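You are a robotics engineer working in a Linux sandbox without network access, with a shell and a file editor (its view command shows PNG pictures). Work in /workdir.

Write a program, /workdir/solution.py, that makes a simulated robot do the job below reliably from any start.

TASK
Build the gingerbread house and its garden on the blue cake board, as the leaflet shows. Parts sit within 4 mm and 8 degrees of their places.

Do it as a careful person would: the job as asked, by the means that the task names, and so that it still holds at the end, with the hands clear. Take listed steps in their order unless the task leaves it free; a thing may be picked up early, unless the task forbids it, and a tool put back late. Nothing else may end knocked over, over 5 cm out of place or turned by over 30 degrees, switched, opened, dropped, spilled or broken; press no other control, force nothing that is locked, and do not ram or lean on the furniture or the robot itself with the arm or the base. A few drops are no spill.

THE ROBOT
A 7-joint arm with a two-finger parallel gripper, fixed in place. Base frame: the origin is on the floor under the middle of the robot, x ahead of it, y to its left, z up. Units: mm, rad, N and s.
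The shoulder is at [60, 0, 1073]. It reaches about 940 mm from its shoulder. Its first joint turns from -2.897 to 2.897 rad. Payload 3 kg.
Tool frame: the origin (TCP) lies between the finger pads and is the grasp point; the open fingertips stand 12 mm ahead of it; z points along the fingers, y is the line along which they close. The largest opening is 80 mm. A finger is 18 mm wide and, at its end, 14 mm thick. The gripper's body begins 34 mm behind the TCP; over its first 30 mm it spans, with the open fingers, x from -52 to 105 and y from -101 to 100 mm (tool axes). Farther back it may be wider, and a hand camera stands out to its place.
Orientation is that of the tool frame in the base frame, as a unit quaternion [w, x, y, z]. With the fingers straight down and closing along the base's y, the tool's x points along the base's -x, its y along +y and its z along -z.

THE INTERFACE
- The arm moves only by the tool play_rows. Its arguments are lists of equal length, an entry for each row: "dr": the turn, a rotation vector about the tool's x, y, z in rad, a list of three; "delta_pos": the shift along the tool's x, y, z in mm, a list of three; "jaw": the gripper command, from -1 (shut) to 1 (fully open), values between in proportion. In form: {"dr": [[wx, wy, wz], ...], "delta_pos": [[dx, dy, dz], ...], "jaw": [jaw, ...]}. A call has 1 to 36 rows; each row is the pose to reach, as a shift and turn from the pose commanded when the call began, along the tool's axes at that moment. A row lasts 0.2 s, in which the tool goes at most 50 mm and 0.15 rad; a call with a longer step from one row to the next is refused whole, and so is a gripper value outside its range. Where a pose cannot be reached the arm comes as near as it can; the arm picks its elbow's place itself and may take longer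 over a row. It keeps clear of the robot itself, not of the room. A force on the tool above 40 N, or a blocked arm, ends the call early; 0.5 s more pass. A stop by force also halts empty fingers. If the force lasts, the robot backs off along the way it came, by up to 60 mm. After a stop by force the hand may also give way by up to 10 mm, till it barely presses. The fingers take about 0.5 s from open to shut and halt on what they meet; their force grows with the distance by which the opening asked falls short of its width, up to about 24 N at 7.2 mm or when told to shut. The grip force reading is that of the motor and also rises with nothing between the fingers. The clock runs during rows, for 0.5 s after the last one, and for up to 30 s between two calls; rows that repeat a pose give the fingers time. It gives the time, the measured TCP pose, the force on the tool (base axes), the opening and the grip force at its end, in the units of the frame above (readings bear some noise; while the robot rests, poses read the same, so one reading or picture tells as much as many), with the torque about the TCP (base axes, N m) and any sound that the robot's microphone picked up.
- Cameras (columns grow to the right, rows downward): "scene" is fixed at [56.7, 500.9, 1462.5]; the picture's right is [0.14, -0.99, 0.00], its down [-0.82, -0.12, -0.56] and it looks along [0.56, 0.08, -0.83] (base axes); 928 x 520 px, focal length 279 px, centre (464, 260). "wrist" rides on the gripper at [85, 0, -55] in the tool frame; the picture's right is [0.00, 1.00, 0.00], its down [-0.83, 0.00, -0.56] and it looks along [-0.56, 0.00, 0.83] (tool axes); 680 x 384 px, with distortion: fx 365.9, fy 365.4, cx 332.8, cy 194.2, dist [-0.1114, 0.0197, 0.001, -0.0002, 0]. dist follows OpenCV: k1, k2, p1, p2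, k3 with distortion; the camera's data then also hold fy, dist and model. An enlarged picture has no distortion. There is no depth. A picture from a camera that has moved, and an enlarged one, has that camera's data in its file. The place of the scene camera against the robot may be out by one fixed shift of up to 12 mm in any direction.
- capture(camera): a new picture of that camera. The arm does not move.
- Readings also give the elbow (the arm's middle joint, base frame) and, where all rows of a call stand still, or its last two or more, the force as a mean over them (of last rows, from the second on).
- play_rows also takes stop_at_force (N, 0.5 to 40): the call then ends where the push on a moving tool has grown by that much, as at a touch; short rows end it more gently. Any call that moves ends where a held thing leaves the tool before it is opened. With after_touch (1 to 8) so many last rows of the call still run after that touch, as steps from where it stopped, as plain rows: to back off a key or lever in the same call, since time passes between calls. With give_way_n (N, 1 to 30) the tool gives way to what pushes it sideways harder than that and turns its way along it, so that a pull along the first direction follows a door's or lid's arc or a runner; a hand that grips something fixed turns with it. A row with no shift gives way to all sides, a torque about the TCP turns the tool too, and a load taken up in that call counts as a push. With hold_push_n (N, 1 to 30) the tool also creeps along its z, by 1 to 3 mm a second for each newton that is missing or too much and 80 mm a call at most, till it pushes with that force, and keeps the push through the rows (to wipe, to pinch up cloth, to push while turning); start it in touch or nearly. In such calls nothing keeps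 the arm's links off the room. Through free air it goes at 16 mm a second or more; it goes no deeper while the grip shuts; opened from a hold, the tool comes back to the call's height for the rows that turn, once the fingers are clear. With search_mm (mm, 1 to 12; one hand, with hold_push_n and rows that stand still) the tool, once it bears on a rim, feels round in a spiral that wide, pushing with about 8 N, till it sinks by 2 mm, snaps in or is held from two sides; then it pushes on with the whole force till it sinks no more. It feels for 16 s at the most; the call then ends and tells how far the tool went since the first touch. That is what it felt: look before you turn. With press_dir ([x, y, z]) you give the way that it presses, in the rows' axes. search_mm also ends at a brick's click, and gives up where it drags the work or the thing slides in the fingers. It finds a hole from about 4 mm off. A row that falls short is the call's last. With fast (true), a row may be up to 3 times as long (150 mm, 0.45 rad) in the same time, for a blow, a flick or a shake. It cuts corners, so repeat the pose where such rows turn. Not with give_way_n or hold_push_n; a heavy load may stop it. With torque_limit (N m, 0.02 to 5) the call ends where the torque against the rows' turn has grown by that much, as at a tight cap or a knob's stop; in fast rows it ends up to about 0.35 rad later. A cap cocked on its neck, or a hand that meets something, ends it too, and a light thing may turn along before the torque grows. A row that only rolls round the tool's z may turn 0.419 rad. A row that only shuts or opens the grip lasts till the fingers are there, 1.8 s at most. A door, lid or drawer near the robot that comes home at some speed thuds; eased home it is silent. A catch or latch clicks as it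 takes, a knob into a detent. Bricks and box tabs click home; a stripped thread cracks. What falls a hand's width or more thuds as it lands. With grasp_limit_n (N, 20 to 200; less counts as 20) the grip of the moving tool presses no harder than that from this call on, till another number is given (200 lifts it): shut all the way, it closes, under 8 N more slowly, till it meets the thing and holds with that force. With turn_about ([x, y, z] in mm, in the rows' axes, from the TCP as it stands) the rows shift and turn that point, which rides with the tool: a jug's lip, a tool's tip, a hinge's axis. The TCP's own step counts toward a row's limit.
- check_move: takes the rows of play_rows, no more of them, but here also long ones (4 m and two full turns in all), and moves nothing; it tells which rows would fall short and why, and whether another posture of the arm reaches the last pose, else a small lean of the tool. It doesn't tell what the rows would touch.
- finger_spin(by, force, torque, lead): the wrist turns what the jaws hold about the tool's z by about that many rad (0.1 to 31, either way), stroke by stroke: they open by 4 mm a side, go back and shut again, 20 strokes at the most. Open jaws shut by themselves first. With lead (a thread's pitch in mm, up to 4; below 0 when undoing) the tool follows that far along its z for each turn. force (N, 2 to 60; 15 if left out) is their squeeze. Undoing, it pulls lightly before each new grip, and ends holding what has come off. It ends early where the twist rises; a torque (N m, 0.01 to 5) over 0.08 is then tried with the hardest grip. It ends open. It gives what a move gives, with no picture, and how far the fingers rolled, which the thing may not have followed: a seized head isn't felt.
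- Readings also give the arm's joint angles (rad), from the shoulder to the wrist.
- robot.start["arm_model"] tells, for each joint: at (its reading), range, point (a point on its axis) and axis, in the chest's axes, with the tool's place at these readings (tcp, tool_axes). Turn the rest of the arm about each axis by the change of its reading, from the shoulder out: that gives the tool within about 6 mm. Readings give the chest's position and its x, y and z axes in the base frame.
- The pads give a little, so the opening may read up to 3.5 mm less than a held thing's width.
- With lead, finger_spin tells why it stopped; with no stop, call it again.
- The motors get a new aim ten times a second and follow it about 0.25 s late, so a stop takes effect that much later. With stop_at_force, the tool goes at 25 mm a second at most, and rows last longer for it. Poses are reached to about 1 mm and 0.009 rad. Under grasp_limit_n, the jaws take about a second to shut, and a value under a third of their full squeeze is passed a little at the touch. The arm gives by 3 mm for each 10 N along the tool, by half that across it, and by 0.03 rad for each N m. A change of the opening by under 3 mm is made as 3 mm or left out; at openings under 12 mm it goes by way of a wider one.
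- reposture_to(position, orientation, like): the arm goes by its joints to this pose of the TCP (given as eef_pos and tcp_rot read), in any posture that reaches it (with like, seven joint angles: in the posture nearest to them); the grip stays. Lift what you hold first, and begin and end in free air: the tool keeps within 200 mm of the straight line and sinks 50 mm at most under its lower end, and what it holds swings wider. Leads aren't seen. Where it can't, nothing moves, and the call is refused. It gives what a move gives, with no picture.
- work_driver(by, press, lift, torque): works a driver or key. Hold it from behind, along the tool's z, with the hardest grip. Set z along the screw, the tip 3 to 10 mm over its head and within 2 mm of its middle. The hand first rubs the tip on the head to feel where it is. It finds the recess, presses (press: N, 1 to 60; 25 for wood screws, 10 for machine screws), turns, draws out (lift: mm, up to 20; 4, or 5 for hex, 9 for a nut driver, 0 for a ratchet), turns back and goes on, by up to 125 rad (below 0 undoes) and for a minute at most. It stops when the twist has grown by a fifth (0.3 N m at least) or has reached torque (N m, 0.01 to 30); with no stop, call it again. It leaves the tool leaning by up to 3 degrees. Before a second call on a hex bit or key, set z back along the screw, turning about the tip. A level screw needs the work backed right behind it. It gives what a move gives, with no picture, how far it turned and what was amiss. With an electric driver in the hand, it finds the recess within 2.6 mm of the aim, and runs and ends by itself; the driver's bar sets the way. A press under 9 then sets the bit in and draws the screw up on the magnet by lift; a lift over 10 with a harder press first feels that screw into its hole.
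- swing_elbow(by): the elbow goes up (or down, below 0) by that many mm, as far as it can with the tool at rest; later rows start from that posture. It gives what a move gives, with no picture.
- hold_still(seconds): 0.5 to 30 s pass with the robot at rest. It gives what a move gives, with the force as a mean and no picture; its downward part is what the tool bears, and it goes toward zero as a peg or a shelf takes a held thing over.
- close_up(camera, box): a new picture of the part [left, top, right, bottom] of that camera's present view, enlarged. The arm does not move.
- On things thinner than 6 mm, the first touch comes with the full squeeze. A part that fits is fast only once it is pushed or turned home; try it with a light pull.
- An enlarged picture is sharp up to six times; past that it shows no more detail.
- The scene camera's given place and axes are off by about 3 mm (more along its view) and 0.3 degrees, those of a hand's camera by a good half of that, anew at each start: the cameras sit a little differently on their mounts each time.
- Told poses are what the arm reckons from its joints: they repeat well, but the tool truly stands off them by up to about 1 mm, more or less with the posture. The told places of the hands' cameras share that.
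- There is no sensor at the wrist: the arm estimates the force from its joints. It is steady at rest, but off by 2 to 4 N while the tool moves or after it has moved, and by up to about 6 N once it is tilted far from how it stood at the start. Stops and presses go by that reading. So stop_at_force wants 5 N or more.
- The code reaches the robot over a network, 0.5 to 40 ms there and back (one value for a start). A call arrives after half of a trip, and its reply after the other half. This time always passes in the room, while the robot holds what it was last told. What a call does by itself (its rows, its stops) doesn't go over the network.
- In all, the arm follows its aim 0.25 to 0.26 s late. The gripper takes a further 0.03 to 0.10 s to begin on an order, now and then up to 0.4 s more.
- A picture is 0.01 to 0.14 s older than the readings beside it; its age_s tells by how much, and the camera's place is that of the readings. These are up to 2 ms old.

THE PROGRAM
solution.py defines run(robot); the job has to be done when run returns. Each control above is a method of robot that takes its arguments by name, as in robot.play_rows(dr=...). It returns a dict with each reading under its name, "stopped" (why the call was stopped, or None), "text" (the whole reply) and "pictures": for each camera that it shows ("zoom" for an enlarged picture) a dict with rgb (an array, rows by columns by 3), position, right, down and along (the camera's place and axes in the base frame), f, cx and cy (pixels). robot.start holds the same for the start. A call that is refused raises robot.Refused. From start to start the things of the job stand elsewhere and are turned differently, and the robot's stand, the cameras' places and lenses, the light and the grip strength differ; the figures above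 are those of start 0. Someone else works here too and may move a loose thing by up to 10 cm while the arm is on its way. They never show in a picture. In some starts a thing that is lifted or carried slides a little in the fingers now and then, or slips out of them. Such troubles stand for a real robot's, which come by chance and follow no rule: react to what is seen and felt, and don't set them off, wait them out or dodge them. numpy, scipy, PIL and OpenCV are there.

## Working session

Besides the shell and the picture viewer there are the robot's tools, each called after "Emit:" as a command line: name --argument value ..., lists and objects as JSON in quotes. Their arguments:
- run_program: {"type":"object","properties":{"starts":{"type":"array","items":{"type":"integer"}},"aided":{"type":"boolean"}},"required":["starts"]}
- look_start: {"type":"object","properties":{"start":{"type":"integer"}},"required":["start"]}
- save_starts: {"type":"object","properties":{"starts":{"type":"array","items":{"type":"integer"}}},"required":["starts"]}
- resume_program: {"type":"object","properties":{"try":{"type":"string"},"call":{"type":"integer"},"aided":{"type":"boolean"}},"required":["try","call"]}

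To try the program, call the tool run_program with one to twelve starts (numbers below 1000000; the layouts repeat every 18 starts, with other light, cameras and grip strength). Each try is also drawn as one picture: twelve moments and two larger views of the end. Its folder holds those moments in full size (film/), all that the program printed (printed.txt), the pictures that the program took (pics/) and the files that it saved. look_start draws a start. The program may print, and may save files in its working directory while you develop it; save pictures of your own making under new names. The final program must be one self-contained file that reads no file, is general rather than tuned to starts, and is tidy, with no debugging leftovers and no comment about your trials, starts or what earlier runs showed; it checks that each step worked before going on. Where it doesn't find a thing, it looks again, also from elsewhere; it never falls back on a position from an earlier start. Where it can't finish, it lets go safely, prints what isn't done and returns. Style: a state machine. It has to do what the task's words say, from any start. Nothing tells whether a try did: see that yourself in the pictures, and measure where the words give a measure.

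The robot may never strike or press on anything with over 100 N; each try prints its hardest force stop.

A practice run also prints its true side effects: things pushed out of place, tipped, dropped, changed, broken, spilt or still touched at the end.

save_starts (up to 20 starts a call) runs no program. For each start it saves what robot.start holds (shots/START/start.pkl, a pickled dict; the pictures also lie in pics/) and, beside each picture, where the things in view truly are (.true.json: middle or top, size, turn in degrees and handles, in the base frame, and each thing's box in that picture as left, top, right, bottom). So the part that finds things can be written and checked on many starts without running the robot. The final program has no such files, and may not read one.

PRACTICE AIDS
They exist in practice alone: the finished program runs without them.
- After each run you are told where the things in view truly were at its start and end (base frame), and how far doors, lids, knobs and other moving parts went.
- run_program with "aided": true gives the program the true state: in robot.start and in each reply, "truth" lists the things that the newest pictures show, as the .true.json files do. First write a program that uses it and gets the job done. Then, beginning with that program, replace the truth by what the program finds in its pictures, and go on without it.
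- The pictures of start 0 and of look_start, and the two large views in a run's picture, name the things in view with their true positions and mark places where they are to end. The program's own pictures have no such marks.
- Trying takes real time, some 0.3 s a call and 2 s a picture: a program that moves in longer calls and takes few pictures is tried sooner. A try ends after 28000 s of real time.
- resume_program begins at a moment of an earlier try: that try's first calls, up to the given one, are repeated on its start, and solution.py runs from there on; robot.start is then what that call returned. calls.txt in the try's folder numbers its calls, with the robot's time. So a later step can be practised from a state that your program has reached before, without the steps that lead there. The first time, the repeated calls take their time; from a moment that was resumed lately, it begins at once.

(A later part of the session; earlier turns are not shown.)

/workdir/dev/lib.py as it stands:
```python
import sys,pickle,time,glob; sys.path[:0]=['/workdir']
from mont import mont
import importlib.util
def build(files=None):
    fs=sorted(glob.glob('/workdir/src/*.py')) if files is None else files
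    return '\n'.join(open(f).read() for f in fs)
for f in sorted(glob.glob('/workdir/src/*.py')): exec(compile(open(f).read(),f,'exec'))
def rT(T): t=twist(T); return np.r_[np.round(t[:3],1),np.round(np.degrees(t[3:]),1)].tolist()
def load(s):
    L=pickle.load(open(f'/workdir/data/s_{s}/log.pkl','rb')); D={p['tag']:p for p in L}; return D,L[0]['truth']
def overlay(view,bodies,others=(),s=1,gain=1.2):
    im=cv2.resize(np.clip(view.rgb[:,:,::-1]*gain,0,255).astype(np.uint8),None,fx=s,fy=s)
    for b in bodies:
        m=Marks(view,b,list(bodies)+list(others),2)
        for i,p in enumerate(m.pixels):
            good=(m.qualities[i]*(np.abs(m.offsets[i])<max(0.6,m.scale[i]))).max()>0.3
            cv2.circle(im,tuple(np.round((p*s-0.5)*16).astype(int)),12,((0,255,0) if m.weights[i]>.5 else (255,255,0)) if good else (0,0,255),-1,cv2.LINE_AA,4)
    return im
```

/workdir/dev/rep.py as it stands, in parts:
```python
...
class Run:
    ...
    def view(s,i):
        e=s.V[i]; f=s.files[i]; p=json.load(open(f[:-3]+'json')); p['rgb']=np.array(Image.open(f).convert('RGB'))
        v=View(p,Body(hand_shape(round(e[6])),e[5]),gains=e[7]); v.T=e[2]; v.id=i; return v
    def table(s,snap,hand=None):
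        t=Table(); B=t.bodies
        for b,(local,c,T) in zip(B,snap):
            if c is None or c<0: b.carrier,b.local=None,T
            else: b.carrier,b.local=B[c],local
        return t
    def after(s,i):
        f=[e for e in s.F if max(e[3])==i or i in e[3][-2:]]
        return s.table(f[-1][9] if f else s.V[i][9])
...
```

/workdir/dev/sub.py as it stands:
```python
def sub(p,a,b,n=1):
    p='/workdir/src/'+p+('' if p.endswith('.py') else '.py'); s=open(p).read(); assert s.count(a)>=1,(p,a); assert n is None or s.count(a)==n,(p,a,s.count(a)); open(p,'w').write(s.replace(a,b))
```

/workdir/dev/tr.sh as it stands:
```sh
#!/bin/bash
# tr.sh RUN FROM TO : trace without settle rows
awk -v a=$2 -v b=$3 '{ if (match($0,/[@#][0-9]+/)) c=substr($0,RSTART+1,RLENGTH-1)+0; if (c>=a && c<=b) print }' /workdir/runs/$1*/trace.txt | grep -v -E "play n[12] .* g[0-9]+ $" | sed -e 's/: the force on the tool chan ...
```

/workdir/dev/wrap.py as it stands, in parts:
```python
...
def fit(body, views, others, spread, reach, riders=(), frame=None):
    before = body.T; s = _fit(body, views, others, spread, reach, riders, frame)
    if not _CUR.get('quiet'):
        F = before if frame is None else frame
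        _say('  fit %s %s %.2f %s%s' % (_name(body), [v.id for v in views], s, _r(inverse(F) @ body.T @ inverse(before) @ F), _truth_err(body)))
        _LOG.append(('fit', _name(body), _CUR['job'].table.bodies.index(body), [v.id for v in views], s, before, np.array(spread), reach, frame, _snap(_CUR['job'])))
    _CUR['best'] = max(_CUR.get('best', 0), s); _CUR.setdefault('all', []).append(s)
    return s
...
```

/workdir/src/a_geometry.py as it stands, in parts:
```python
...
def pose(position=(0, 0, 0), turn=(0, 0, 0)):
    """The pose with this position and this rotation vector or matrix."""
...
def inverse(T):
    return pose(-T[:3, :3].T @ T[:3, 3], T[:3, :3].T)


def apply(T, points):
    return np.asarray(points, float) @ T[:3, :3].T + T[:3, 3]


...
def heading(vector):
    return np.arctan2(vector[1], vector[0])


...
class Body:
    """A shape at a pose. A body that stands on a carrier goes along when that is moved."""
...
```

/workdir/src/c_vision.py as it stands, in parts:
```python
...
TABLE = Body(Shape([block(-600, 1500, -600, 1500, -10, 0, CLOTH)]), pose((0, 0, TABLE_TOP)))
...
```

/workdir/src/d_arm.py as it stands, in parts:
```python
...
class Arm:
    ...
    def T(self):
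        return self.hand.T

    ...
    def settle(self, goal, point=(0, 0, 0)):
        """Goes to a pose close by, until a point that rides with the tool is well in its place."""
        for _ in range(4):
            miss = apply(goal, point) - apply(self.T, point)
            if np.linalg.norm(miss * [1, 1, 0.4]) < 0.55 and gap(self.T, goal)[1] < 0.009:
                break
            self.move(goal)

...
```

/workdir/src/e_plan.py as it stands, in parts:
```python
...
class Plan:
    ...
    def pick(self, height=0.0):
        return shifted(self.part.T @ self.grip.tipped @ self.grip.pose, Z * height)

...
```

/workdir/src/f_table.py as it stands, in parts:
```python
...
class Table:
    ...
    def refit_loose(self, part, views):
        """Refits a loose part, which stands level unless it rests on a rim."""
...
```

View /workdir/m.png

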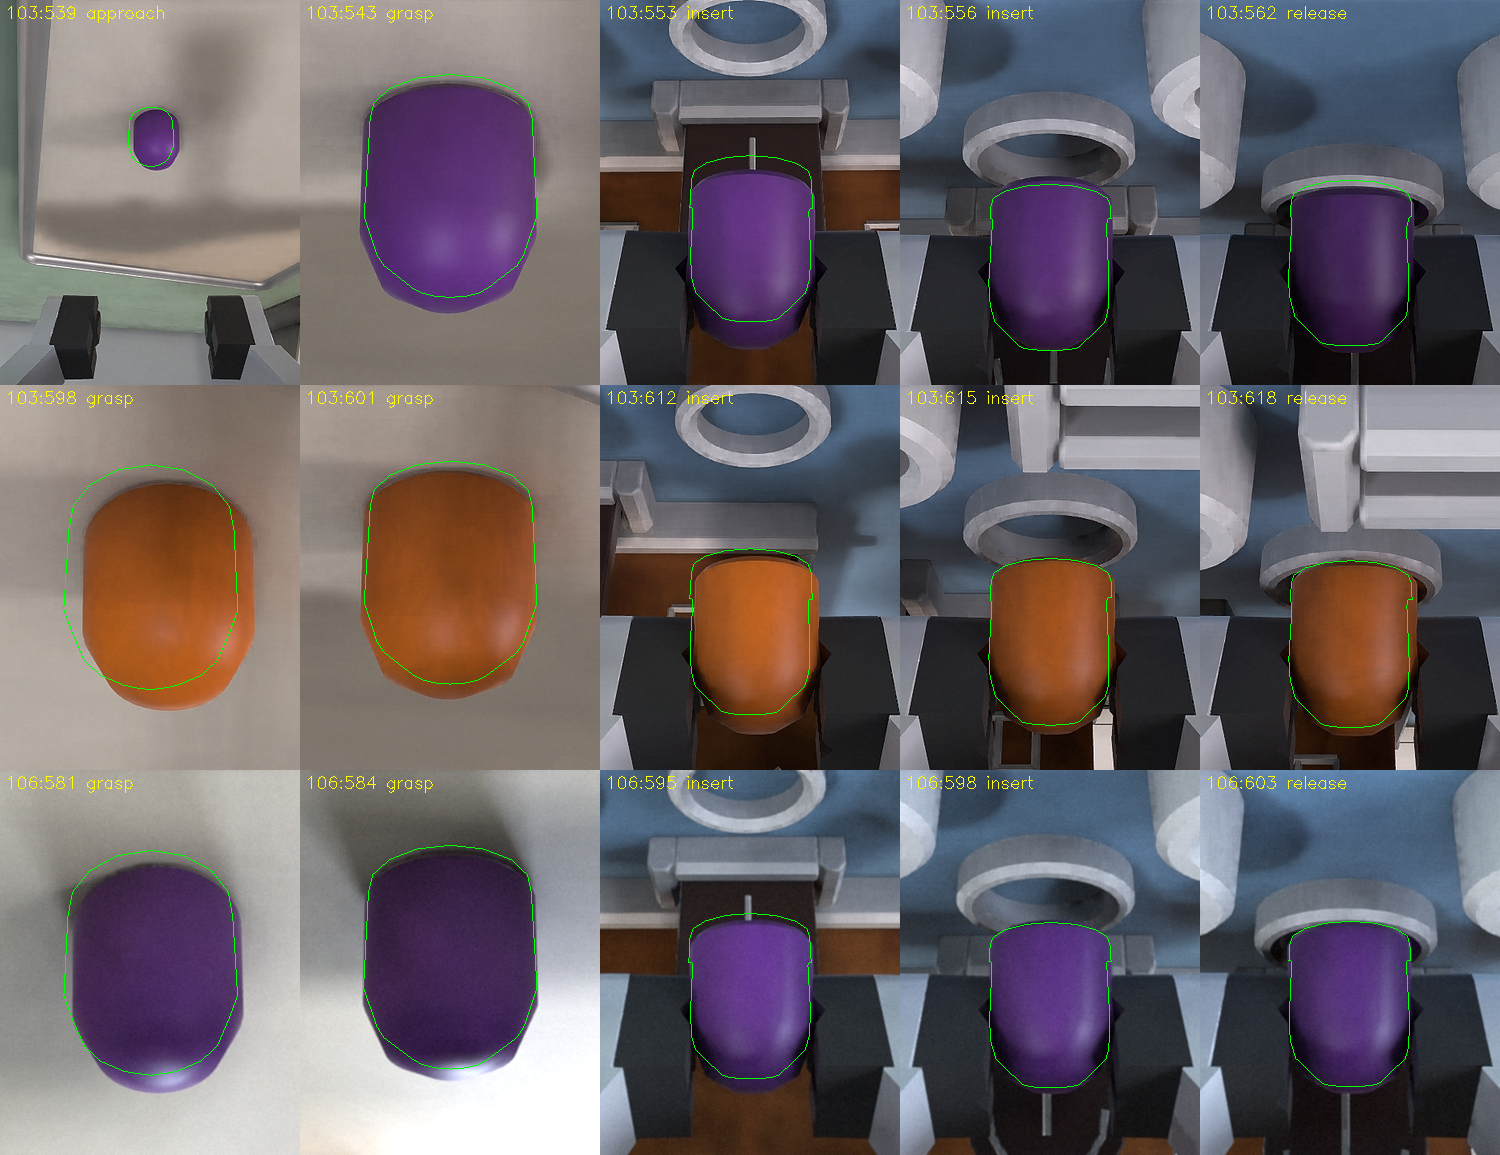

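```bash
cd /workdir/dev; cat gum3.py; python3 - <<'E'
from rep import *
r=Run('036_start103')
print(r.V[543][10]); print(r.V[539][10])
E
ls ../shots | head -30; cat ../shots/0/pics/*scene*.true.json | head -c 1500
```

```text
from rep import *
for d in sorted(glob.glob('/workdir/runs/033_*')):
    r=Run(d); seen=set()
    for k,e in enumerate(r.S):
        if e[1]=='carry':
            ids=[i for i in sorted(r.V) if i>e[2]][:2]; idx=5+e[3]['plan']['part']; t=r.table(r.V[ids[0]][9]); p=t.bodies[idx]
            views=[r.view(i) for i in ids]; pads=views[0].hand.T@PADS; out=[]
            for sq in (1,0.94,0.9,0.86,0.82):
                shape=p.shape.squashed(inverse(p.T)@pads,sq)
                a=fit(Body(shape,p.T),views,t.others(p),(0.05,0.1,0.05,0.0005,0.0005,0.0005),4,frame=pads)
                b=Body(shape,p.T); s=fit(b,views,t.others(p),(0.5,0.25,1.5,0.003,0.03,0.004),4,frame=pads); x=twist(inverse(pads)@b.T@inverse(p.T)@pads)
                out.append('%.2f/%.2f(%.1f %.1f %.1f)'%(a,s,*x[:3]))
            print(d[-2:],p.name[:3],'w%.1f'%r.V[ids[0]][6],' '.join(out),flush=True)
[{'name': 'cake board', 'centre': [510.0, 302.0, 754.0], 'size': [290.0, 230.0, 28.0], 'yaw': -48.0, 'tilt': 0, 'foot_top_z': [740.0, 768.0]}, {'name': 'gingerbread gable', 'centre': [509.0, 301.0, 806.0], 'size': [154.0, 7.0, 105.0], 'yaw': -48.0, 'tilt': 0, 'foot_top_z': [754.0, 859.0]}, {'name': 'gingerbread wall', 'centre': [505.0, 367.0, 783.0], 'size': [74.0, 7.0, 58.0], 'yaw': -138.0, 'tilt': 0, 'foot_top_z': [754.0, 812.0]}, {'name': 'gingerbread roof', 'centre': [568.0, 297.0, 843.0], 'size': [83.0, 120.0, 27.0], 'yaw': -48.0, 'tilt': 38, 'foot_top_z': [807.0, 879.0]}, {'name': 'dark tree biscuit', 'centre': [563.0, 206.0, 789.0], 'size': [52.0, 6.0, 70.0], 'yaw': 42.0, 'tilt': 0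, 'foot_top_z': [754.0, 824.0]}, {'name': 'pale tree biscuit', 'centre': [562.0, 206.0, 793.0], 'size': [52.0, 6.0, 78.0], 'yaw': 132.0, 'tilt': 0, 'foot_top_z': [754.0, 832.0]}, {'name': 'fence wafer', 'centre': [145.0, 463.0, 767.0], 'size': [60.0, 7.0, 34.0], 'yaw': -45.0, 'tilt': 0, 'foot_top_z': [750.0, 784.0]}, {'name': 'candy stick', 'centre': [301.0, 382.0, 778.0], 'size': [12.0, 12.0, 56.0], 'yaw': -45.0, 'tilt': 0, 'foot_top_z': [750.0, 806.0]}, {'name': 'gingerbread gable', 'centre': [571.0, 357.0, 806.0], 'size': [154.0, 7.0, 105.0], 'yaw': -48.0, 'tilt': 0, 'foot_top_z': [754.0, 859.0]}, {'name': 'gingerbread wall', 'centre': [574.0, 291.0, 783.0], 'size': [74.0, 7.0, 58.0], 'yaw': -138.0, 'tilt': 0, 'foot_top_z': [754.0, 812.0]}, {'name': 'gingerbread roof', 'centre': [512.0, 360.0, 843.0], 'size': [83.0, 120.0, 27.0], 'yaw': 132.0, 'tilt': 38, 'foot_top_z': [807.0, 879.0]}, {'name': 'dark tree biscuit', 'centre': [420.0, 365.0, 789.0], 'size': [52.0, 6.0, 70.0], 'yaw': 42.0, 'tilt': 0, 'foot_top_z': [754.0, 824.0]}, {'name': 'pale tree biscuit', 'centre': [420.0, 365.0, 793.0], 'size': [52.0, 6.0, 78.0], 'yaw': 132.0, 'tilt': 0, 'foot_top_z': [754.0, 832.0]}, {'name': 'fence wafer', 'centre': [208.0, 400.0, 767.0], 'size': [60.0, 7.0, 34.0], 'yaw': -45.0, 'tilt': 0, 'foot_top_z': [750.0, 784.0]}, {'name': 'candy stick', 'centre': [339.0, 419.0, 778.0], 'size': [12.0, 12.0, 56.0], 'yaw': -45.0, 'tilt': 0, 'foot_top_z': [750.0, 806.0]}, {'name': 'chocolate door', 'centre': [494.0, 288.0, 777.0], 'size': [30.0, 7.0, 47.0], 'yaw': 132.0, 'tilt': 0, 'foot_top_z': [754.0, 801.0]}]
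[{'name': 'cake board', 'centre': [510.0, 302.0, 754.0], 'size': [290.0, 230.0, 28.0], 'yaw': -48.0, 'tilt': 0, 'foot_top_z': [740.0, 768.0]}, {'name': 'gingerbread gable', 'centre': [509.0, 301.0, 806.0], 'size': [154.0, 7.0, 105.0], 'yaw': -48.0, 'tilt': 0, 'foot_top_z': [754.0, 859.0]}, {'name': 'gingerbread wall', 'centre': [505.0, 367.0, 783.0], 'size': [74.0, 7.0, 58.0], 'yaw': -138.0, 'tilt': 0, 'foot_top_z': [754.0, 812.0]}, {'name': 'gingerbread roof', 'centre': [568.0, 297.0, 843.0], 'size': [83.0, 120.0, 27.0], 'yaw': -48.0, 'tilt': 38, 'foot_top_z': [807.0, 879.0]}, {'name': 'dark tree biscuit', 'centre': [563.0, 206.0, 789.0], 'size': [52.0, 6.0, 70.0], 'yaw': 42.0, 'tilt': 0, 'foot_top_z': [754.0, 824.0]}, {'name': 'pale tree biscuit', 'centre': [562.0, 206.0, 793.0], 'size': [52.0, 6.0, 78.0], 'yaw': 132.0, 'tilt': 0, 'foot_top_z': [754.0, 832.0]}, {'name': 'fence wafer', 'centre': [145.0, 463.0, 767.0], 'size': [60.0, 7.0, 34.0], 'yaw': -45.0, 'tilt': 0, 'foot_top_z': [750.0, 784.0]}, {'name': 'candy stick', 'centre': [301.0, 382.0, 778.0], 'size': [12.0, 12.0, 56.0], 'yaw': -45.0, 'tilt': 0, 'foot_top_z': [750.0, 806.0]}, {'name': 'gingerbread gable', 'centre': [571.0, 357.0, 806.0], 'size': [154.0, 7.0, 105.0], 'yaw': -48.0, 'tilt': 0, 'foot_top_z': [754.0, 859.0]}, {'name': 'gingerbread wall', 'centre': [574.0, 291.0, 783.0], 'size': [74.0, 7.0, 58.0], 'yaw': -138.0, 'tilt': 0, 'foot_top_z': [754.0, 812.0]}, {'name': 'gingerbread roof', 'centre': [512.0, 360.0, 843.0], 'size': [83.0, 120.0, 27.0], 'yaw': 132.0, 'tilt': 38, 'foot_top_z': [807.0, 879.0]}, {'name': 'dark tree biscuit', 'centre': [420.0, 365.0, 789.0], 'size': [52.0, 6.0, 70.0], 'yaw': 42.0, 'tilt': 0, 'foot_top_z': [754.0, 824.0]}, {'name': 'pale tree biscuit', 'centre': [420.0, 365.0, 793.0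], 'size': [52.0, 6.0, 78.0], 'yaw': 132.0, 'tilt': 0, 'foot_top_z': [754.0, 832.0]}, {'name': 'fence wafer', 'centre': [208.0, 400.0, 767.0], 'size': [60.0, 7.0, 34.0], 'yaw': -45.0, 'tilt': 0, 'foot_top_z': [750.0, 784.0]}, {'name': 'candy stick', 'centre': [339.0, 419.0, 778.0], 'size': [12.0, 12.0, 56.0], 'yaw': -45.0, 'tilt': 0, 'foot_top_z': [750.0, 806.0]}, {'name': 'chocolate door', 'centre': [494.0, 288.0, 777.0], 'size': [30.0, 7.0, 47.0], 'yaw': 132.0, 'tilt': 0, 'foot_top_z': [754.0, 801.0]}]
0
1
10
11
12
13
14
15
16
17
2
3
4
5
6
7
8
9
{"time_s": 0.0, "things": [{"name": "cake board", "centre": [362.0, 427.0, 754.0], "size": [290.0, 230.0, 28.0], "yaw": -51.0, "tilt": 0, "foot_top_z": [740.0, 768.0], "box": [439, 267, 577, 390]}, {"name": "gingerbread gable", "centre": [189.0, 648.0, 802.0], "size": [154.0, 7.0, 105.0], "yaw": -45.0, "tilt": 0, "foot_top_z": [750.0, 855.0], "box": [375, 349, 436, 394]}, {"name": "gingerbread wall", "centre": [98.0, 665.0, 779.0], "size": [74.0, 7.0, 58.0], "yaw": -45.0, "tilt": 0, "foot_top_z": [750.0, 808.0], "box": [371, 402, 409, 431]}, {"name": "gingerbread roof", "centre": [551.0, 262.0, 757.0], "size": [83.0, 120.0, 27.0], "yaw": -43.0, "tilt": 0, "foot_top_z": [744.0, 771.0], "box": [540, 250, 589, 291]}, {"name": "dark tree biscuit", "centre": [6.0, 607.0, 785.0], "size": [52.0, 6.0, 70.0], "yaw": -45.0, "tilt": 0, "foot_top_z": [750.0, 820.0], "box": [396, 463, 420, 486]}, {"name": "pale tree biscuit", "centre": [43.0, 644.0, 789.0], "size": [52.0, 6.0, 78.0], "yaw": -45.0, "tilt": 0, "foot_top_z": [750.0, 828.0], "box": [383, 439, 407, 459]}, {"name": "fence wafer", "centre": [-32.0, 569.0, 767.0], "size": [60.0, 7.0, 34.0], "yaw": -45.0, "tilt": 0, "foot_top_z": [750.0, 784.0], "box": [406, 488, 436, 518]}, {"name":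 "candy stick", "centre": [124.0, 488.0, 778.0], "size": [12.0, 12.0, 56.0], "yaw": -45.0, "tilt": 0, "foot_top_z": [750.0, 806.0], "box": [471, 411, 478, 420]}, {"name": "gingerbread gable", "centre": [198.0, 714.0, 802.0], "size": [154.0, 7.0, 105.0]
```

```bash
cd /workdir/dev; cat > gum4.py <<'E'
from rep import *
ims=[]
for d in sorted(glob.glob('/workdir/runs/036_*')):
    r=Run(d)
    for k,e in enumerate(r.S):
        if e[1]=='lift':
            idx=5+e[3]['plan']['part']; t=r.table(r.S[k-1][3]['snap']); p=t.bodies[idx]
            if 'gum' not in p.name or p.carrier: continue
            ids=[i for i in sorted(r.V) if i<e[2]][-4:]; V=[r.view(i) for i in ids]
            used=r.after(ids[-1]).bodies[idx].T
            hid=[i for i in sorted(r.V) if i>e[2]][:2]; H=[r.view(i) for i in hid]
            c=r.C[e[2]][4]; G=pose(c['eef_pos'], Rotation.from_quat(np.roll(c['tcp_rot'], -1)).as_matrix())
            for h in H:
                M=G@inverse(h.hand.T); h.T=M@h.T; h.hand.T=G
            F=pose(used[:3,3],Z*heading(-G[:3,0]))
            out=[]
            for views in (V[1:2],V[3:4],V,V+H[1:]):
                b=Body(p.shape,used); fit(b,views,[TABLE],(2,2,1.5,0.001,0.001,0.001),4); s=fit(b,views,[TABLE],(2,2,1.5,0.001,0.001,0.001),2)
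                x=apply(inverse(F),b.T[:3,3]); out.append('%.2f(%4.1f %4.1f %4.1f)'%(s,*x))
            print(d[-3:],e[2],p.name[:3],'z%.1f'%used[2,3],' '.join(out),flush=True)
E
python3 gum4.py
```

```text
100 579 pur z740.9 0.89( 0.9  0.1  0.1) 0.91( 2.5  0.1 -1.3) 0.94( 1.7 -0.0 -0.9) 0.85( 1.7 -0.0 -1.0)
100 618 ora z745.1 0.89( 0.2 -0.2  0.0) 0.87( 2.0 -0.0 -1.1) 0.94( 1.0 -0.1 -0.6) 0.89( 0.8 -0.1 -0.4)
100 654 yel z741.1 0.93( 0.5 -0.0 -0.4) 0.78( 1.3  0.0 -0.7) 0.89( 0.1 -0.0 -0.1) 0.86( 0.1 -0.0 -0.1)
102 500 pur z745.2 0.85( 0.0  0.2 -0.9) 0.65( 1.1 -0.1 -0.5) 0.83(-1.4  0.2  0.8) 0.76(-1.1  0.2  0.5)
102 542 ora z745.1 0.88( 0.5 -0.0 -0.5) 0.84( 1.7 -0.1 -0.8) 0.93( 0.1 -0.0 -0.1) 0.87(-0.2 -0.0  0.2)
102 580 yel z745.2 0.93(-0.3  0.1 -0.1) 0.93( 1.6 -0.0 -1.0) 0.97(-0.7  0.1  0.4) 0.91(-1.0  0.1  0.7)
103 509 yel z745.1 0.88( 0.6  0.2 -0.4) 0.83( 1.7 -0.0 -0.8) 0.89( 0.4  0.1 -0.2) 0.84( 0.4  0.2 -0.2)
103 547 pur z741.7 0.91(-2.5  0.2  0.6) 0.91(-0.1  0.0  0.8) 0.97(-5.2  0.2  3.3) 0.89(-5.3  0.2  3.3)
103 606 ora z741.8 0.87(-2.0  0.2  0.6) 0.86(-0.1 -0.0  1.0) 0.94(-4.8  0.1  3.4) 0.88(-4.8  0.1  3.4)
104 574 pur z741.1 0.74( 0.4 -0.0 -0.8) 0.55( 1.7 -0.0 -0.8) 0.70(-0.9  0.0  0.5) 0.65(-0.5  0.0  0.2)
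104 609 ora z744.9 0.83( 0.8 -0.2 -0.5) 0.63( 1.5 -0.0 -0.7) 0.76( 0.7 -0.1 -0.4) 0.71( 0.7 -0.1 -0.4)
104 646 yel z741.0 0.92( 1.4  0.1 -0.7) 0.74( 2.0  0.0 -1.2) 0.89( 1.9  0.1 -1.1) 0.83( 1.6  0.1 -0.9)
105 516 pur z745.2 0.84( 0.0 -0.0  0.2) 0.83( 1.5 -0.0 -0.7) 0.93( 0.8 -0.0 -0.5) 0.85( 0.6 -0.0 -0.3)
105 555 ora z741.1 0.90( 0.6 -0.3 -0.2) 0.78( 2.0  0.1 -1.1) 0.87( 1.3 -0.2 -0.8) 0.79( 1.2 -0.2 -0.7)
105 593 yel z741.3 0.91(-0.2  0.1 -0.6) 0.82( 1.9  0.0 -0.9) 0.91(-1.4  0.0  0.8) 0.85(-1.4  0.0  0.7)
106 587 pur z741.5 0.70(-1.2 -0.0  0.5) 0.48( 0.4  0.0  0.9) 0.67(-3.6 -0.0  3.1) 0.65(-3.3 -0.0  2.8)
106 673 yel z741.5 0.86(-1.0 -0.1  0.5) 0.74( 0.3  0.0  0.8) 0.82(-3.3 -0.1  2.7) 0.79(-3.5 -0.1  2.9)
106 711 ora z744.8 0.80( 0.2  0.1  0.2) 0.73( 2.1  0.0 -1.2) 0.83( 0.9  0.1 -0.5) 0.79( 0.6  0.1 -0.3)
106 790 pur z744.7 0.92( 0.1  0.2  0.1) 0.85( 1.7 -0.0 -1.0) 0.93( 0.4  0.1 -0.3) 0.87( 0.6  0.1 -0.4)
107 518 pur z745.1 0.72( 0.0  0.2 -0.2) 0.45( 1.4  0.0 -0.7) 0.69(-0.5  0.2  0.3) 0.66(-0.2  0.2  0.0)
107 557 ora z745.2 0.90( 0.5 -0.2 -0.3) 0.86( 2.2  0.0 -1.2) 0.92( 0.6 -0.1 -0.4) 0.87( 0.6 -0.1 -0.3)
107 598 yel z741.4 0.92( 0.2  0.0  0.1) 0.84( 2.5 -0.0 -1.3) 0.91( 0.6  0.0 -0.4) 0.85( 0.7  0.0 -0.5)
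108 547 ora z745.2 0.88( 0.5  0.3  0.1) 0.79( 2.3 -0.0 -1.2) 0.88( 1.4  0.2 -0.8) 0.82( 1.3  0.2 -0.7)
108 589 pur z745.3 0.89( 0.1 -0.1  0.2) 0.64( 2.3  0.1 -1.2) 0.81( 1.0  0.0 -0.6) 0.76( 1.1  0.0 -0.7)
108 629 yel z745.2 0.95( 0.5  0.1  0.1) 0.87( 2.9 -0.0 -1.5) 0.93( 1.2  0.1 -0.7) 0.87( 1.2  0.1 -0.7)
109 522 pur z745.3 0.89( 0.0 -0.1 -0.4) 0.79( 2.1  0.1 -1.1) 0.91(-0.2 -0.1  0.1) 0.84(-0.3 -0.1  0.2)
109 558 ora z745.1 0.88( 0.3  0.1 -0.4) 0.73( 1.2  0.0 -0.6) 0.86(-0.3  0.1  0.2) 0.80(-0.6  0.1  0.4)
109 598 yel z745.2 0.95( 0.1 -0.1 -0.0) 0.88( 2.2  0.1 -1.2) 0.95( 0.1 -0.1 -0.1) 0.90(-0.1 -0.1  0.1)
111 523 pur z745.1 0.66( 0.0 -0.1 -0.4) 0.42( 1.3  0.0 -0.6) 0.62(-1.0 -0.1  0.6) 0.59(-0.6 -0.1  0.3)
111 564 ora z745.0 0.81( 0.1 -0.1 -0.4) 0.65( 1.3  0.0 -0.6) 0.81(-0.9 -0.1  0.5) 0.77(-1.0 -0.1  0.6)
111 630 yel z745.1 0.90(-0.1 -0.6  0.3) 0.82( 2.1  0.0 -1.1) 0.87( 0.8 -0.3 -0.5) 0.81( 0.4 -0.3 -0.2)
```

```bash
cd /workdir/dev; cp -r ../src ../src_bak7; cat sub.py; python3 - <<'E'
from sub import sub
sub('g_job',"""            return self.seek
        arm.settle(plan.pick(height))
""","""            return self.seek
        if not part.carrier:
            table.refit_loose(part, self.views + views)
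        arm.settle(plan.pick(height))
""")
E
grep -E "locate|ident chim" ../runs/036_start110/trace.txt | cut -c1-60,170-260 | tail -3;  grep -E "locate" ../runs/036_start110/trace.txt | cut -c1-120; python3 rep.py 036_start110 3 0.75 300 304 307 311 315 319
```

```text
def sub(p,a,b,n=1):
    p='/workdir/src/'+p+('' if p.endswith('.py') else '.py'); s=open(p).read(); assert s.count(a)>=1,(p,a); assert n is None or s.count(a)==n,(p,a,s.count(a)); open(p,'w').write(s.replace(a,b))
  locate tray [5, 22, 25] True 0.67 [700.2 120.0 740.0|0.0 -
  ident chimney [304, 307, 311] True [0.01, 0.02, 0.02, 0.71.7 99.6 743.8|-0.1 0.1 -160.8] 
  ident chimney [315, 319] True [0.86, 0.86, 0.86, 0.66, 0.89.9 744.0|-0.3 0.2 -159.7] 
  locate board [1] True 0.65 [507.5 344.4 754.0|-0.0 0.0 -52.9]  err[5.5, -5.6, 0.6] 0 t0
  locate board [5] True 0.76 [500.5 346.9 754.0|-0.0 0.0 -53.1]  err[-1.5, -3.1, 0.6] -0 t0
  locate leaflet [5, 8] True 0.71 [598.3 505.7 740.0|-0.0 0.0 -46.2] 
  locate rack [5, 22, 25] True 0.66 [219.2 381.9 750.0|0.0 0.0 -47.7] 
  locate roof [5, 22, 25] True 0.75 [715.3 216.3 746.7|-0.0 0.0 -42.8]  err[-2.7, -2.7, 2.6] 0 t0
  locate roof [5, 22, 25] True 0.72 [795.3 141.5 747.0|-0.0 0.0 -42.8]  err[-2.7, -2.5, 3.0] 0 t0
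  locate chimney [5, 22, 25] True 0.68 [586.1 62.8 745.8|-0.0 0.0 -157.5] 
  locate orange gumdrop [5, 22, 25] True 0.99 [594.4 135.4 745.7|-0.0 0.0 -135.6] 
  locate purple gumdrop [5, 22, 25] True 0.89 [563.2 107.2 746.9|-0.0 -0.0 77.9] 
  locate yellow gumdrop [5, 22, 25] True 0.96 [646.8 131.8 745.9|0.0 -0.0 138.1] 
  locate tray [5, 22, 25] True 0.67 [700.2 120.0 740.0|0.0 -0.0 137.2] 
```

View /workdir/m.png

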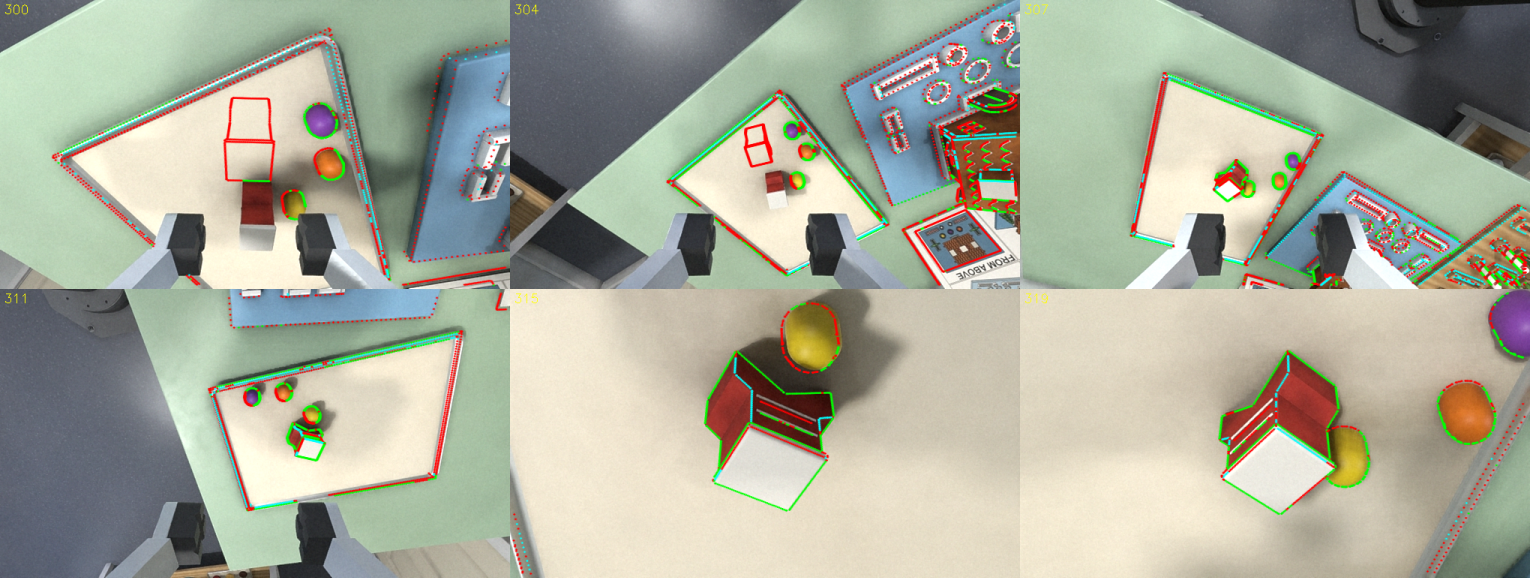

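```bash
cd /workdir; dev/tr.sh 036_start101 60 76 | cut -c1-200; cd dev; python3 - <<'E'
from rep import *
r=Run('036_start101')
for c in range(66,74):
    if c in r.C and r.C[c][2]=='play_rows':
        e=r.C[c]; print(c,e[4]['time_s'],e[4]['eef_pos'],e[4]['width'],e[4]['stopped'], [l for l in e[4]['text'].split('\n') if 'hear' in l or 'sound' in l])
        if c==72: print(np.round(e[3]['delta_pos'][:12],0).tolist())
E
grep -l "left the tool" /workdir/runs/*/trace.txt | while read f; do echo $f; grep -B3 "left the tool" $f | cut -c1-150; done | head -60
```

```text
   #60 play n22 d[-62.2,-357.2,33.6] f[0.7,1.0,0.9] w21.2 g0 
  fit rack [61,62] 0.67 [0.3 0.2 1.0|0 0 0.1]
  fit gable [61,62] 0.99 [-0.3 -0.2 0|-0.1 0.1 0] err[0.7,-1.3,1.4] -0 t0
GRASP @62 t118 real239 
  fit gable [64] 0.96 [0 0.1 0|0 0 0] err[0.8,-1.2,1.4] -0 t0
   #66 play n14 d[16.8,-0.1,37.7] f[0.7,1.7,1.4] w21.2 g0 
   #67 play n3 d[0,0,0] f[1.5,2.2,0.5] w10.1 g0 
   #68 play n3 d[0,0,0] f[1.4,2.2,1.2] w6.7 g15 
LIFT @68 t126 real246 
   #69 play n6 d[-6.5,0,-14.6] f[-1.0,1.3,0.8] w6.7 g14 
   #70 play n5 d[-10.2,0.1,-22.8] f[-1.3,1.1,-0.1] w6.7 g15 
CARRY @70 t130 real250 
   #72 play n17 d[301.6,63.8,-133.9] f[-0.3,0.8,0] w3.0 g0 stopped in row 8: the held thing left the tool; the commanded pose is now the mea
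LOST @72 t132 real253 
   #73 play n3 d[0,0,0] f[-0.5,1.1,-0.8] w20.9 g0 
   #74 play n10 d[-20.5,0.2,-45.6] f[0.5,0.2,0] w20.9 g0 
SEEK @74 t136 real258 
   #76 play n26 d[-19.8,78.9,-64.9] f[-0.1,0.9,0.3] w20.9 g0 
66 123.3 [386.1, 722.8, 838.2] 21.2 None []
67 124.6 [386.0, 723.1, 837.4] 10.1 None []
68 126.4 [386.1, 723.1, 837.5] 6.7 None []
69 128.1 [385.9, 723.3, 853.7] 6.7 None []
70 129.6 [385.6, 723.1, 878.7] 6.7 None []
72 131.9 [476.0, 612.1, 879.0] 3.0 stopped in row 8: the held thing left the tool; the commanded pose is now the measured one []
[[-0.0, 0.0, 0.0], [-0.0, 0.0, 0.0], [5.0, 1.0, -2.0], [19.0, 4.0, -9.0], [41.0, 9.0, -18.0], [68.0, 15.0, -30.0], [99.0, 21.0, -44.0], [133.0, 28.0, -59.0], [168.0, 36.0, -75.0], [202.0, 43.0, -90.0], [233.0, 49.0, -104.0], [261.0, 55.0, -116.0]]
73 133.2 [475.9, 612.2, 879.0] 20.9 None []
/workdir/runs/020_start2/trace.txt
   #33 play n3 d[0.0, 0.0, 0.0] f[0.2, -0.2, 0.7] w6.3 g12 
LIFT @33 t74 real107 
   #34 play n6 d[0.0, 0.1, -16.0] f[-0.4, 0.0, -1.5] w6.3 g12 
   #35 play n2 d[0.0, -0.0, -24.6] f[-0.2, 0.0, 0.1] w2.3 g0 stopped in row 2: the held thing left the tool; the commanded pose is now the measured on
/workdir/runs/021_start2/trace.txt
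   #554 play n3 d[2.5, 0.1, 41.4] f[0.1, -0.4, -0.5] w73.6 g0 
  fit fence [555, 556] 0.91 [0.2 -0.1 0.0|0.1 0.0 -0.1] err[-0.5, -0.6, 1.2] 0 t0
   #557 play n10 d[0.2, 0.0, 27.8] f[-0.1, -1.3, 0.4] w73.6 g0 
   #558 play n3 d[0.0, 0.0, 0.0] f[-0.2, -1.3, 0.4] w55.8 g0 stopped in row 2: the held thing left the tool; the commanded pose is now the measured on
--
   #582 play n2 d[-0.0, -0.3, 0.1] f[0.9, -0.9, 1.0] w73.9 g0 
   #583 play n2 d[-0.1, -0.1, 0.1] f[0.2, -0.5, 0.4] w73.9 g0 
   #584 play n2 d[0.1, 0.2, -0.0] f[0.1, -0.8, 0.5] w73.9 g0 
   #585 play n3 d[0.0, 0.0, 0.0] f[-0.2, -0.6, -0.2] w56.8 g0 stopped in row 1: the held thing left the tool; the commanded pose is now the measured o
/workdir/runs/021_start3/trace.txt
   #554 play n3 d[2.6, -0.2, 41.9] f[-1.0, -1.3, 0.9] w74.0 g0 
  fit fence [555, 556] 0.88 [0.4 -0.2 -0.0|0.1 0.0 -0.0] err[-0.6, -1.9, 1.3] -0 t0
   #557 play n10 d[0.1, 0.0, 27.8] f[-2.0, -1.2, 0.5] w74.0 g0 
   #558 play n3 d[0.0, 0.0, 0.0] f[-2.0, -1.1, 0.5] w56.7 g0 stopped in row 2: the held thing left the tool; the commanded pose is now the measured on
--
   #577 play n3 d[0.3, 1.2, 41.8] f[-2.3, -0.7, 0.5] w73.6 g0 
  fit fence [578, 579] 0.87 [0.2 0.3 0.1|0.0 0.0 -0.1] err[-0.8, -1.2, 0.9] -0 t0
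   #580 play n10 d[0.1, 0.0, 27.8] f[-1.7, 0.7, 0.7] w73.6 g0 
   #581 play n3 d[0.0, 0.0, 0.0] f[-1.7, 0.7, 0.8] w55.8 g0 stopped in row 1: the held thing left the tool; the commanded pose is now the measured one
/workdir/runs/021_start5/trace.txt
   #462 play n2 d[-0.9, -0.1, 0.4] f[1.0, -0.6, 0.2] w33.3 g0 
   #463 play n8 d[7.9, 0.0, 19.5] f[0.6, 1.8, 0.3] w33.3 g0 
   #464 play n2 d[0.2, -0.2, -0.0] f[-0.4, 2.0, 0.7] w33.3 g0 
   #465 play n3 d[0.0, 0.0, 0.0] f[-0.2, 1.8, -0.4] w26.4 g0 stopped in row 3: the held thing left the tool; the commanded pose is now the measured on
/workdir/runs/022_start1/trace.txt
   #489 play n3 d[0.0, 0.0, 0.0] f[-1.2, 1.0, 2.1] w22.0 g0 
   #490 play n3 d[0.0, 0.0, 0.0] f[-1.1, 1.0, 2.0] w15.6 g28 
   #491 play n3 d[0.0, 0.0, 0.0] f[-1.1, 1.0, 2.1] w33.4 g0 
   #492 play n3 d[0.0, 0.0, 0.0] f[-1.2, 1.0, 2.1] w16.3 g3 stopped in row 3: the held thing left the tool; the commanded pose is now the measured one
--
   #526 play n3 d[0.0, 0.0, 0.0] f[-0.9, -0.3, 0.7] w22.4 g0 
   #527 play n3 d[0.0, 0.0, 0.0] f[-0.9, -0.4, 0.6] w17.9 g8 
   #528 play n3 d[0.0, 0.0, 0.0] f[-0.9, -0.4, 0.6] w33.8 g0 
   #529 play n3 d[0.0, 0.0, 0.0] f[-0.9, -0.4, 0.6] w14.8 g37 stopped in row 3: the held thing left the tool; the commanded pose is now the measured o
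--
   #550 play n3 d[0.0, 0.0, 0.0] f[-0.4, 1.3, -0.3] w27.0 g11 
   #551 play n3 d[0.0, 0.0, 0.0] f[-0.7, 1.2, 0.1] w27.0 g11 
   #552 play n3 d[0.0, 0.0, 0.0] f[-0.6, 1.3, -0.3] w39.1 g0 
   #553 play n3 d[0.0, 0.0, 0.0] f[-0.5, 1.5, -0.2] w24.7 g26 stopped in row 3: the held thing left the tool; the commanded pose is now the measured o
--
   #588 play n3 d[0.0, 0.0, 0.0] f[-0.6, 1.2, -0.4] w26.2 g0 
   #589 play n3 d[0.0, 0.0, 0.0] f[-0.5, 1.4, -0.4] w23.6 g10 
   #590 play n3 d[0.0, 0.0, 0.0] f[-0.6, 1.3, -0.4] w28.5 g0 
   #591 play n3 d[0.0, 0.0, 0.0] f[-0.4, 1.5, -0.4] w22.0 g29 stopped in row 2: the held thing left the tool; the commanded pose is now the measured o
--
   #682 play n3 d[0.0, 0.0, 0.0] f[0.6, 0.5, 1.5] w28.9 g0 
   #683 play n3 d[0.0, 0.0, 0.0] f[0.6, 0.6, 1.5] w25.8 g8 
   #684 play n3 d[0.0, 0.0, 0.0] f[0.6, 0.5, 1.5] w39.9 g0 
   #685 play n3 d[0.0, 0.0, 0.0] f[0.4, 1.7, 2.7] w20.1 g0 stopped in row 3: the held thing left the tool; the commanded pose is now the measured one
--
   #934 play n2 d[0.1, 0.0, -0.5] f[-0.2, 1.3, 1.6] w21.3 g0 
   #935 play n2 d[-0.1, -0.1, 0.3] f[0.2, 2.1, 2.0] w21.3 g0 
   #936 play n3 d[0.0, 0.0, 0.0] f[0.3, 0.9, 1.3] w8.7 g0 
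   #937 play n3 d[0.0, 0.0, 0.0] f[0.9, 0.5, 3.4] w4.9 g28 stopped in row 3: the held thing left the tool; the commanded pose is now the measured one
```

```bash
cd /workdir; for f in $(grep -l "^LOST" runs/*/trace.txt); do awk -v f=$(basename $(dirname $f)) '/^APPROACH/{p=$5" "$6; n++} /^LIFT/{l=$3; k++} /^LOST/{print f, p, "lift#" k, l, $3, prev} {prev=substr($0,1,110)}' $f; done; echo; for f in runs/0{2,3}*/trace.txt; do n=$(grep -c "^LIFT" $f); [ $n -ge 12 ] && awk -v f=$(basename $(dirname $f)) -v n=$n 'BEGIN{printf "%s(%d): ",f,n} /^LIFT/{k++} /held.*MOVED/{s=$0; sub(/.*MOVED \[/,"",s); split(s,a,/[ |]/); if(a[3]>2.5) printf "#%d:%s ",k,a[3]} /^LOST/{printf "LOST#%d ",k} END{print ""}' $f; done
```

```text
020_start2 gable grip lift#1 t74 t77    #35 play n2 d[0.0, -0.0, -24.6] f[-0.2, 0.0, 0.1] w2.3 g0 stopped in row 2: the held thing left the tool; t
025_start10 gable grip lift#2 t116 t118    #61 play n6 d[-9.7, -0.0, -12.8] f[0.1, -0.1, 0.6] w6.1 g0 
025_start15 wall grip lift#5 t323 t326    #205 play n5 d[-0.1, 0.1, -25.0] f[-0.7, -0.6, -0.3] w2.6 g0 stopped in row 5: the held thing left the tool
036_start101 gable grip lift#2 t126 t132    #72 play n17 d[301.6, 63.8, -133.9] f[-0.3, 0.8, 0.0] w3.0 g0 stopped in row 8: the held thing left the too
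036_start104 dark tree lift#9 t564 t567    #348 play n5 d[-0.0, 0.0, -25.0] f[0.3, -0.5, 1.1] w33.7 g0 
036_start104 candy stick lift#19 t1172 t1176    #783 play n5 d[10.1, -0.0, -22.9] f[-1.7, -0.7, 0.1] w8.6 g0 stopped in row 5: the held thing left the tool

020_start1(13): #4:12.0 #7:3.5 
020_start3(13): 
021_start2(15): #5:4.7 
021_start3(15): 
021_start5(14): 
021_start7(15): 
025_start0(16): 
025_start14(15): 
025_start15(21): LOST#5 
025_start4(19): 
025_start8(17): 
025_start9(14): 
028_start10(17): #4:13.5 #17:6.8 
028_start11(16): #2:10.4 
028_start12(19): 
028_start13(16): 
028_start16(15): #3:6.5 
028_start17(16): 
028_start33(19): #17:8.1 
028_start6(16): 
031_start11(19): 
031_start40(19): 
031_start41(19): 
031_start43(19): #3:10.3 
031_start44(19): 
031_start45(21): 
031_start50(19): 
031_start6(19): 
036_start100(20): 
036_start102(19): 
036_start103(15): 
036_start104(21): LOST#9 LOST#19 
036_start105(19): 
036_start106(21): 
036_start107(19): 
036_start108(19): #3:5.4 
036_start109(19): 
036_start111(19): #4:4.3 
```

```bash
cd /workdir/dev; cat ex15.py | head -50; cat dry.py | head -40; grep -h -A12 '"chimney\|gumdrop' ../shots/0/pics/*wrist*.true.json | head -c 300; grep -rn -i "chimney" ../notes* 2>/dev/null | head; ls ..
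```

```text
_steps = leaflet_steps
def leaflet_steps(board): return _steps(board)[7:8]
for _n, _k in KINDS.items():
    if 'gumdrop' in _n: _k.grips = [g for g in _k.grips if -g.pose[2, 2] < 0.95]
_entry = Job.entry
def _entry2(self, height, nudge):
    if self.plan.seat.tries == 1 and self.attempts == 0:
        nudge = {'o': (-2.4, 0), 'p': (2.1, 0), 'y': (1.7, 0.8)}[self.plan.part.name[0]]
    return _entry(self, height, nudge)
Job.entry = _entry2
"""dry.py first last starts... : offline plans for steps first..last"""
from rep import *
SRC={**{s:'025_start%d'%s for s in (0,4,6,8,9,10,14,15)},**{s:'024_start%d'%s for s in (1,2,3,5,7)},**{s:'027_start%d'%s for s in (11,12,13,16,17)}}
def first_table(s):
    f=f'/workdir/data/snap_{s}.pkl'
    if not os.path.exists(f):
        L=pickle.load(open(f'/workdir/runs/{SRC[s]}/log.pkl','rb')); S=[e for e in L if e[0]=='state' and e[1] in('choose','_exp')]
        pickle.dump(S[0][3]['snap'],open(f,'wb'))
    return Run.table(None,pickle.load(open(f,'rb')))
def descr(p):
    pk,pl=p.pick(),p.place()
    return '%s t%.0f/%.0f z%.0f s%.0f/%.0f b%.1f/%.1f o%.0f/%.0f%s'%(p.part.name[:3],np.degrees(np.arccos(min(1,-pk[2,2]))),np.degrees(np.arccos(min(1,-pl[2,2]))),apply(p.grip.pose@PADS,[0,0,0])[2],max(posture(pk)[0],posture(p.pick(HOVER))[0]),posture(pl)[0],posture(pk)[1],posture(pl)[1],p.pick_opening-p.grip.width,p.place_opening-p.grip.width,(' L%.0f'%np.degrees(twist(p.grip.tipped)[3]) if p.grip.span>p.grip.width else '')+' w%g'%p.grip.width)
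def ok(p): return strain(p.pick(HOVER))<np.inf and strain(p.place(HOVER))<np.inf
if __name__=='__main__':
  a,b=int(sys.argv[1]),int(sys.argv[2])
  for s in map(int,sys.argv[3:] or range(18)):
    t=first_table(s); steps=leaflet_steps(t.board); out=[]; t0=time.time(); used=[]
    for k,step in enumerate(steps[:b+1]):
        while any(not x.part for x in step):
            seats=[x for x in step if not x.part]; parts=[p for p in t.parts if p not in used and p.name in [x.name for x in seats]]
            p=None
            if k>=a:
                p=next((p for p in plans(parts,seats,t.bodies) if ok(p)),None)
                if not p:
                    class J:
                        table=t
                        def first_workable(s,c): return next((p for p in c if ok(p)),None)
                    q=J().first_workable(Job.detours(J(),parts,seats))
                    if q:
                        out.append('PARK '+descr(q)+' at %s'%rT(inverse(t.tray.T)@q.seated)); q.part.put(q.seated,None); continue
                out.append(descr(p) if p else 'NONE %s r%s'%(parts[0].name,[round(radius(q.centre)) for q in parts]))
            part,seat=(p.part,p.seat) if p else (parts[0],[x for x in seats if x.name==parts[0].name][0])
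            part.put(p.seated if p else seat.T,t.board); seat.part=part; used.append(part)
    print(s,'%.0fs'%(time.time()-t0),' | '.join(out),flush=True)
data
dev
m.png
m0.png
m1.png
m2.png
mont.py
pics
runs
shots
solution.py
src
src_bak2
src_bak3
src_bak4
src_bak5
src_bak6
src_bak7
start0
```

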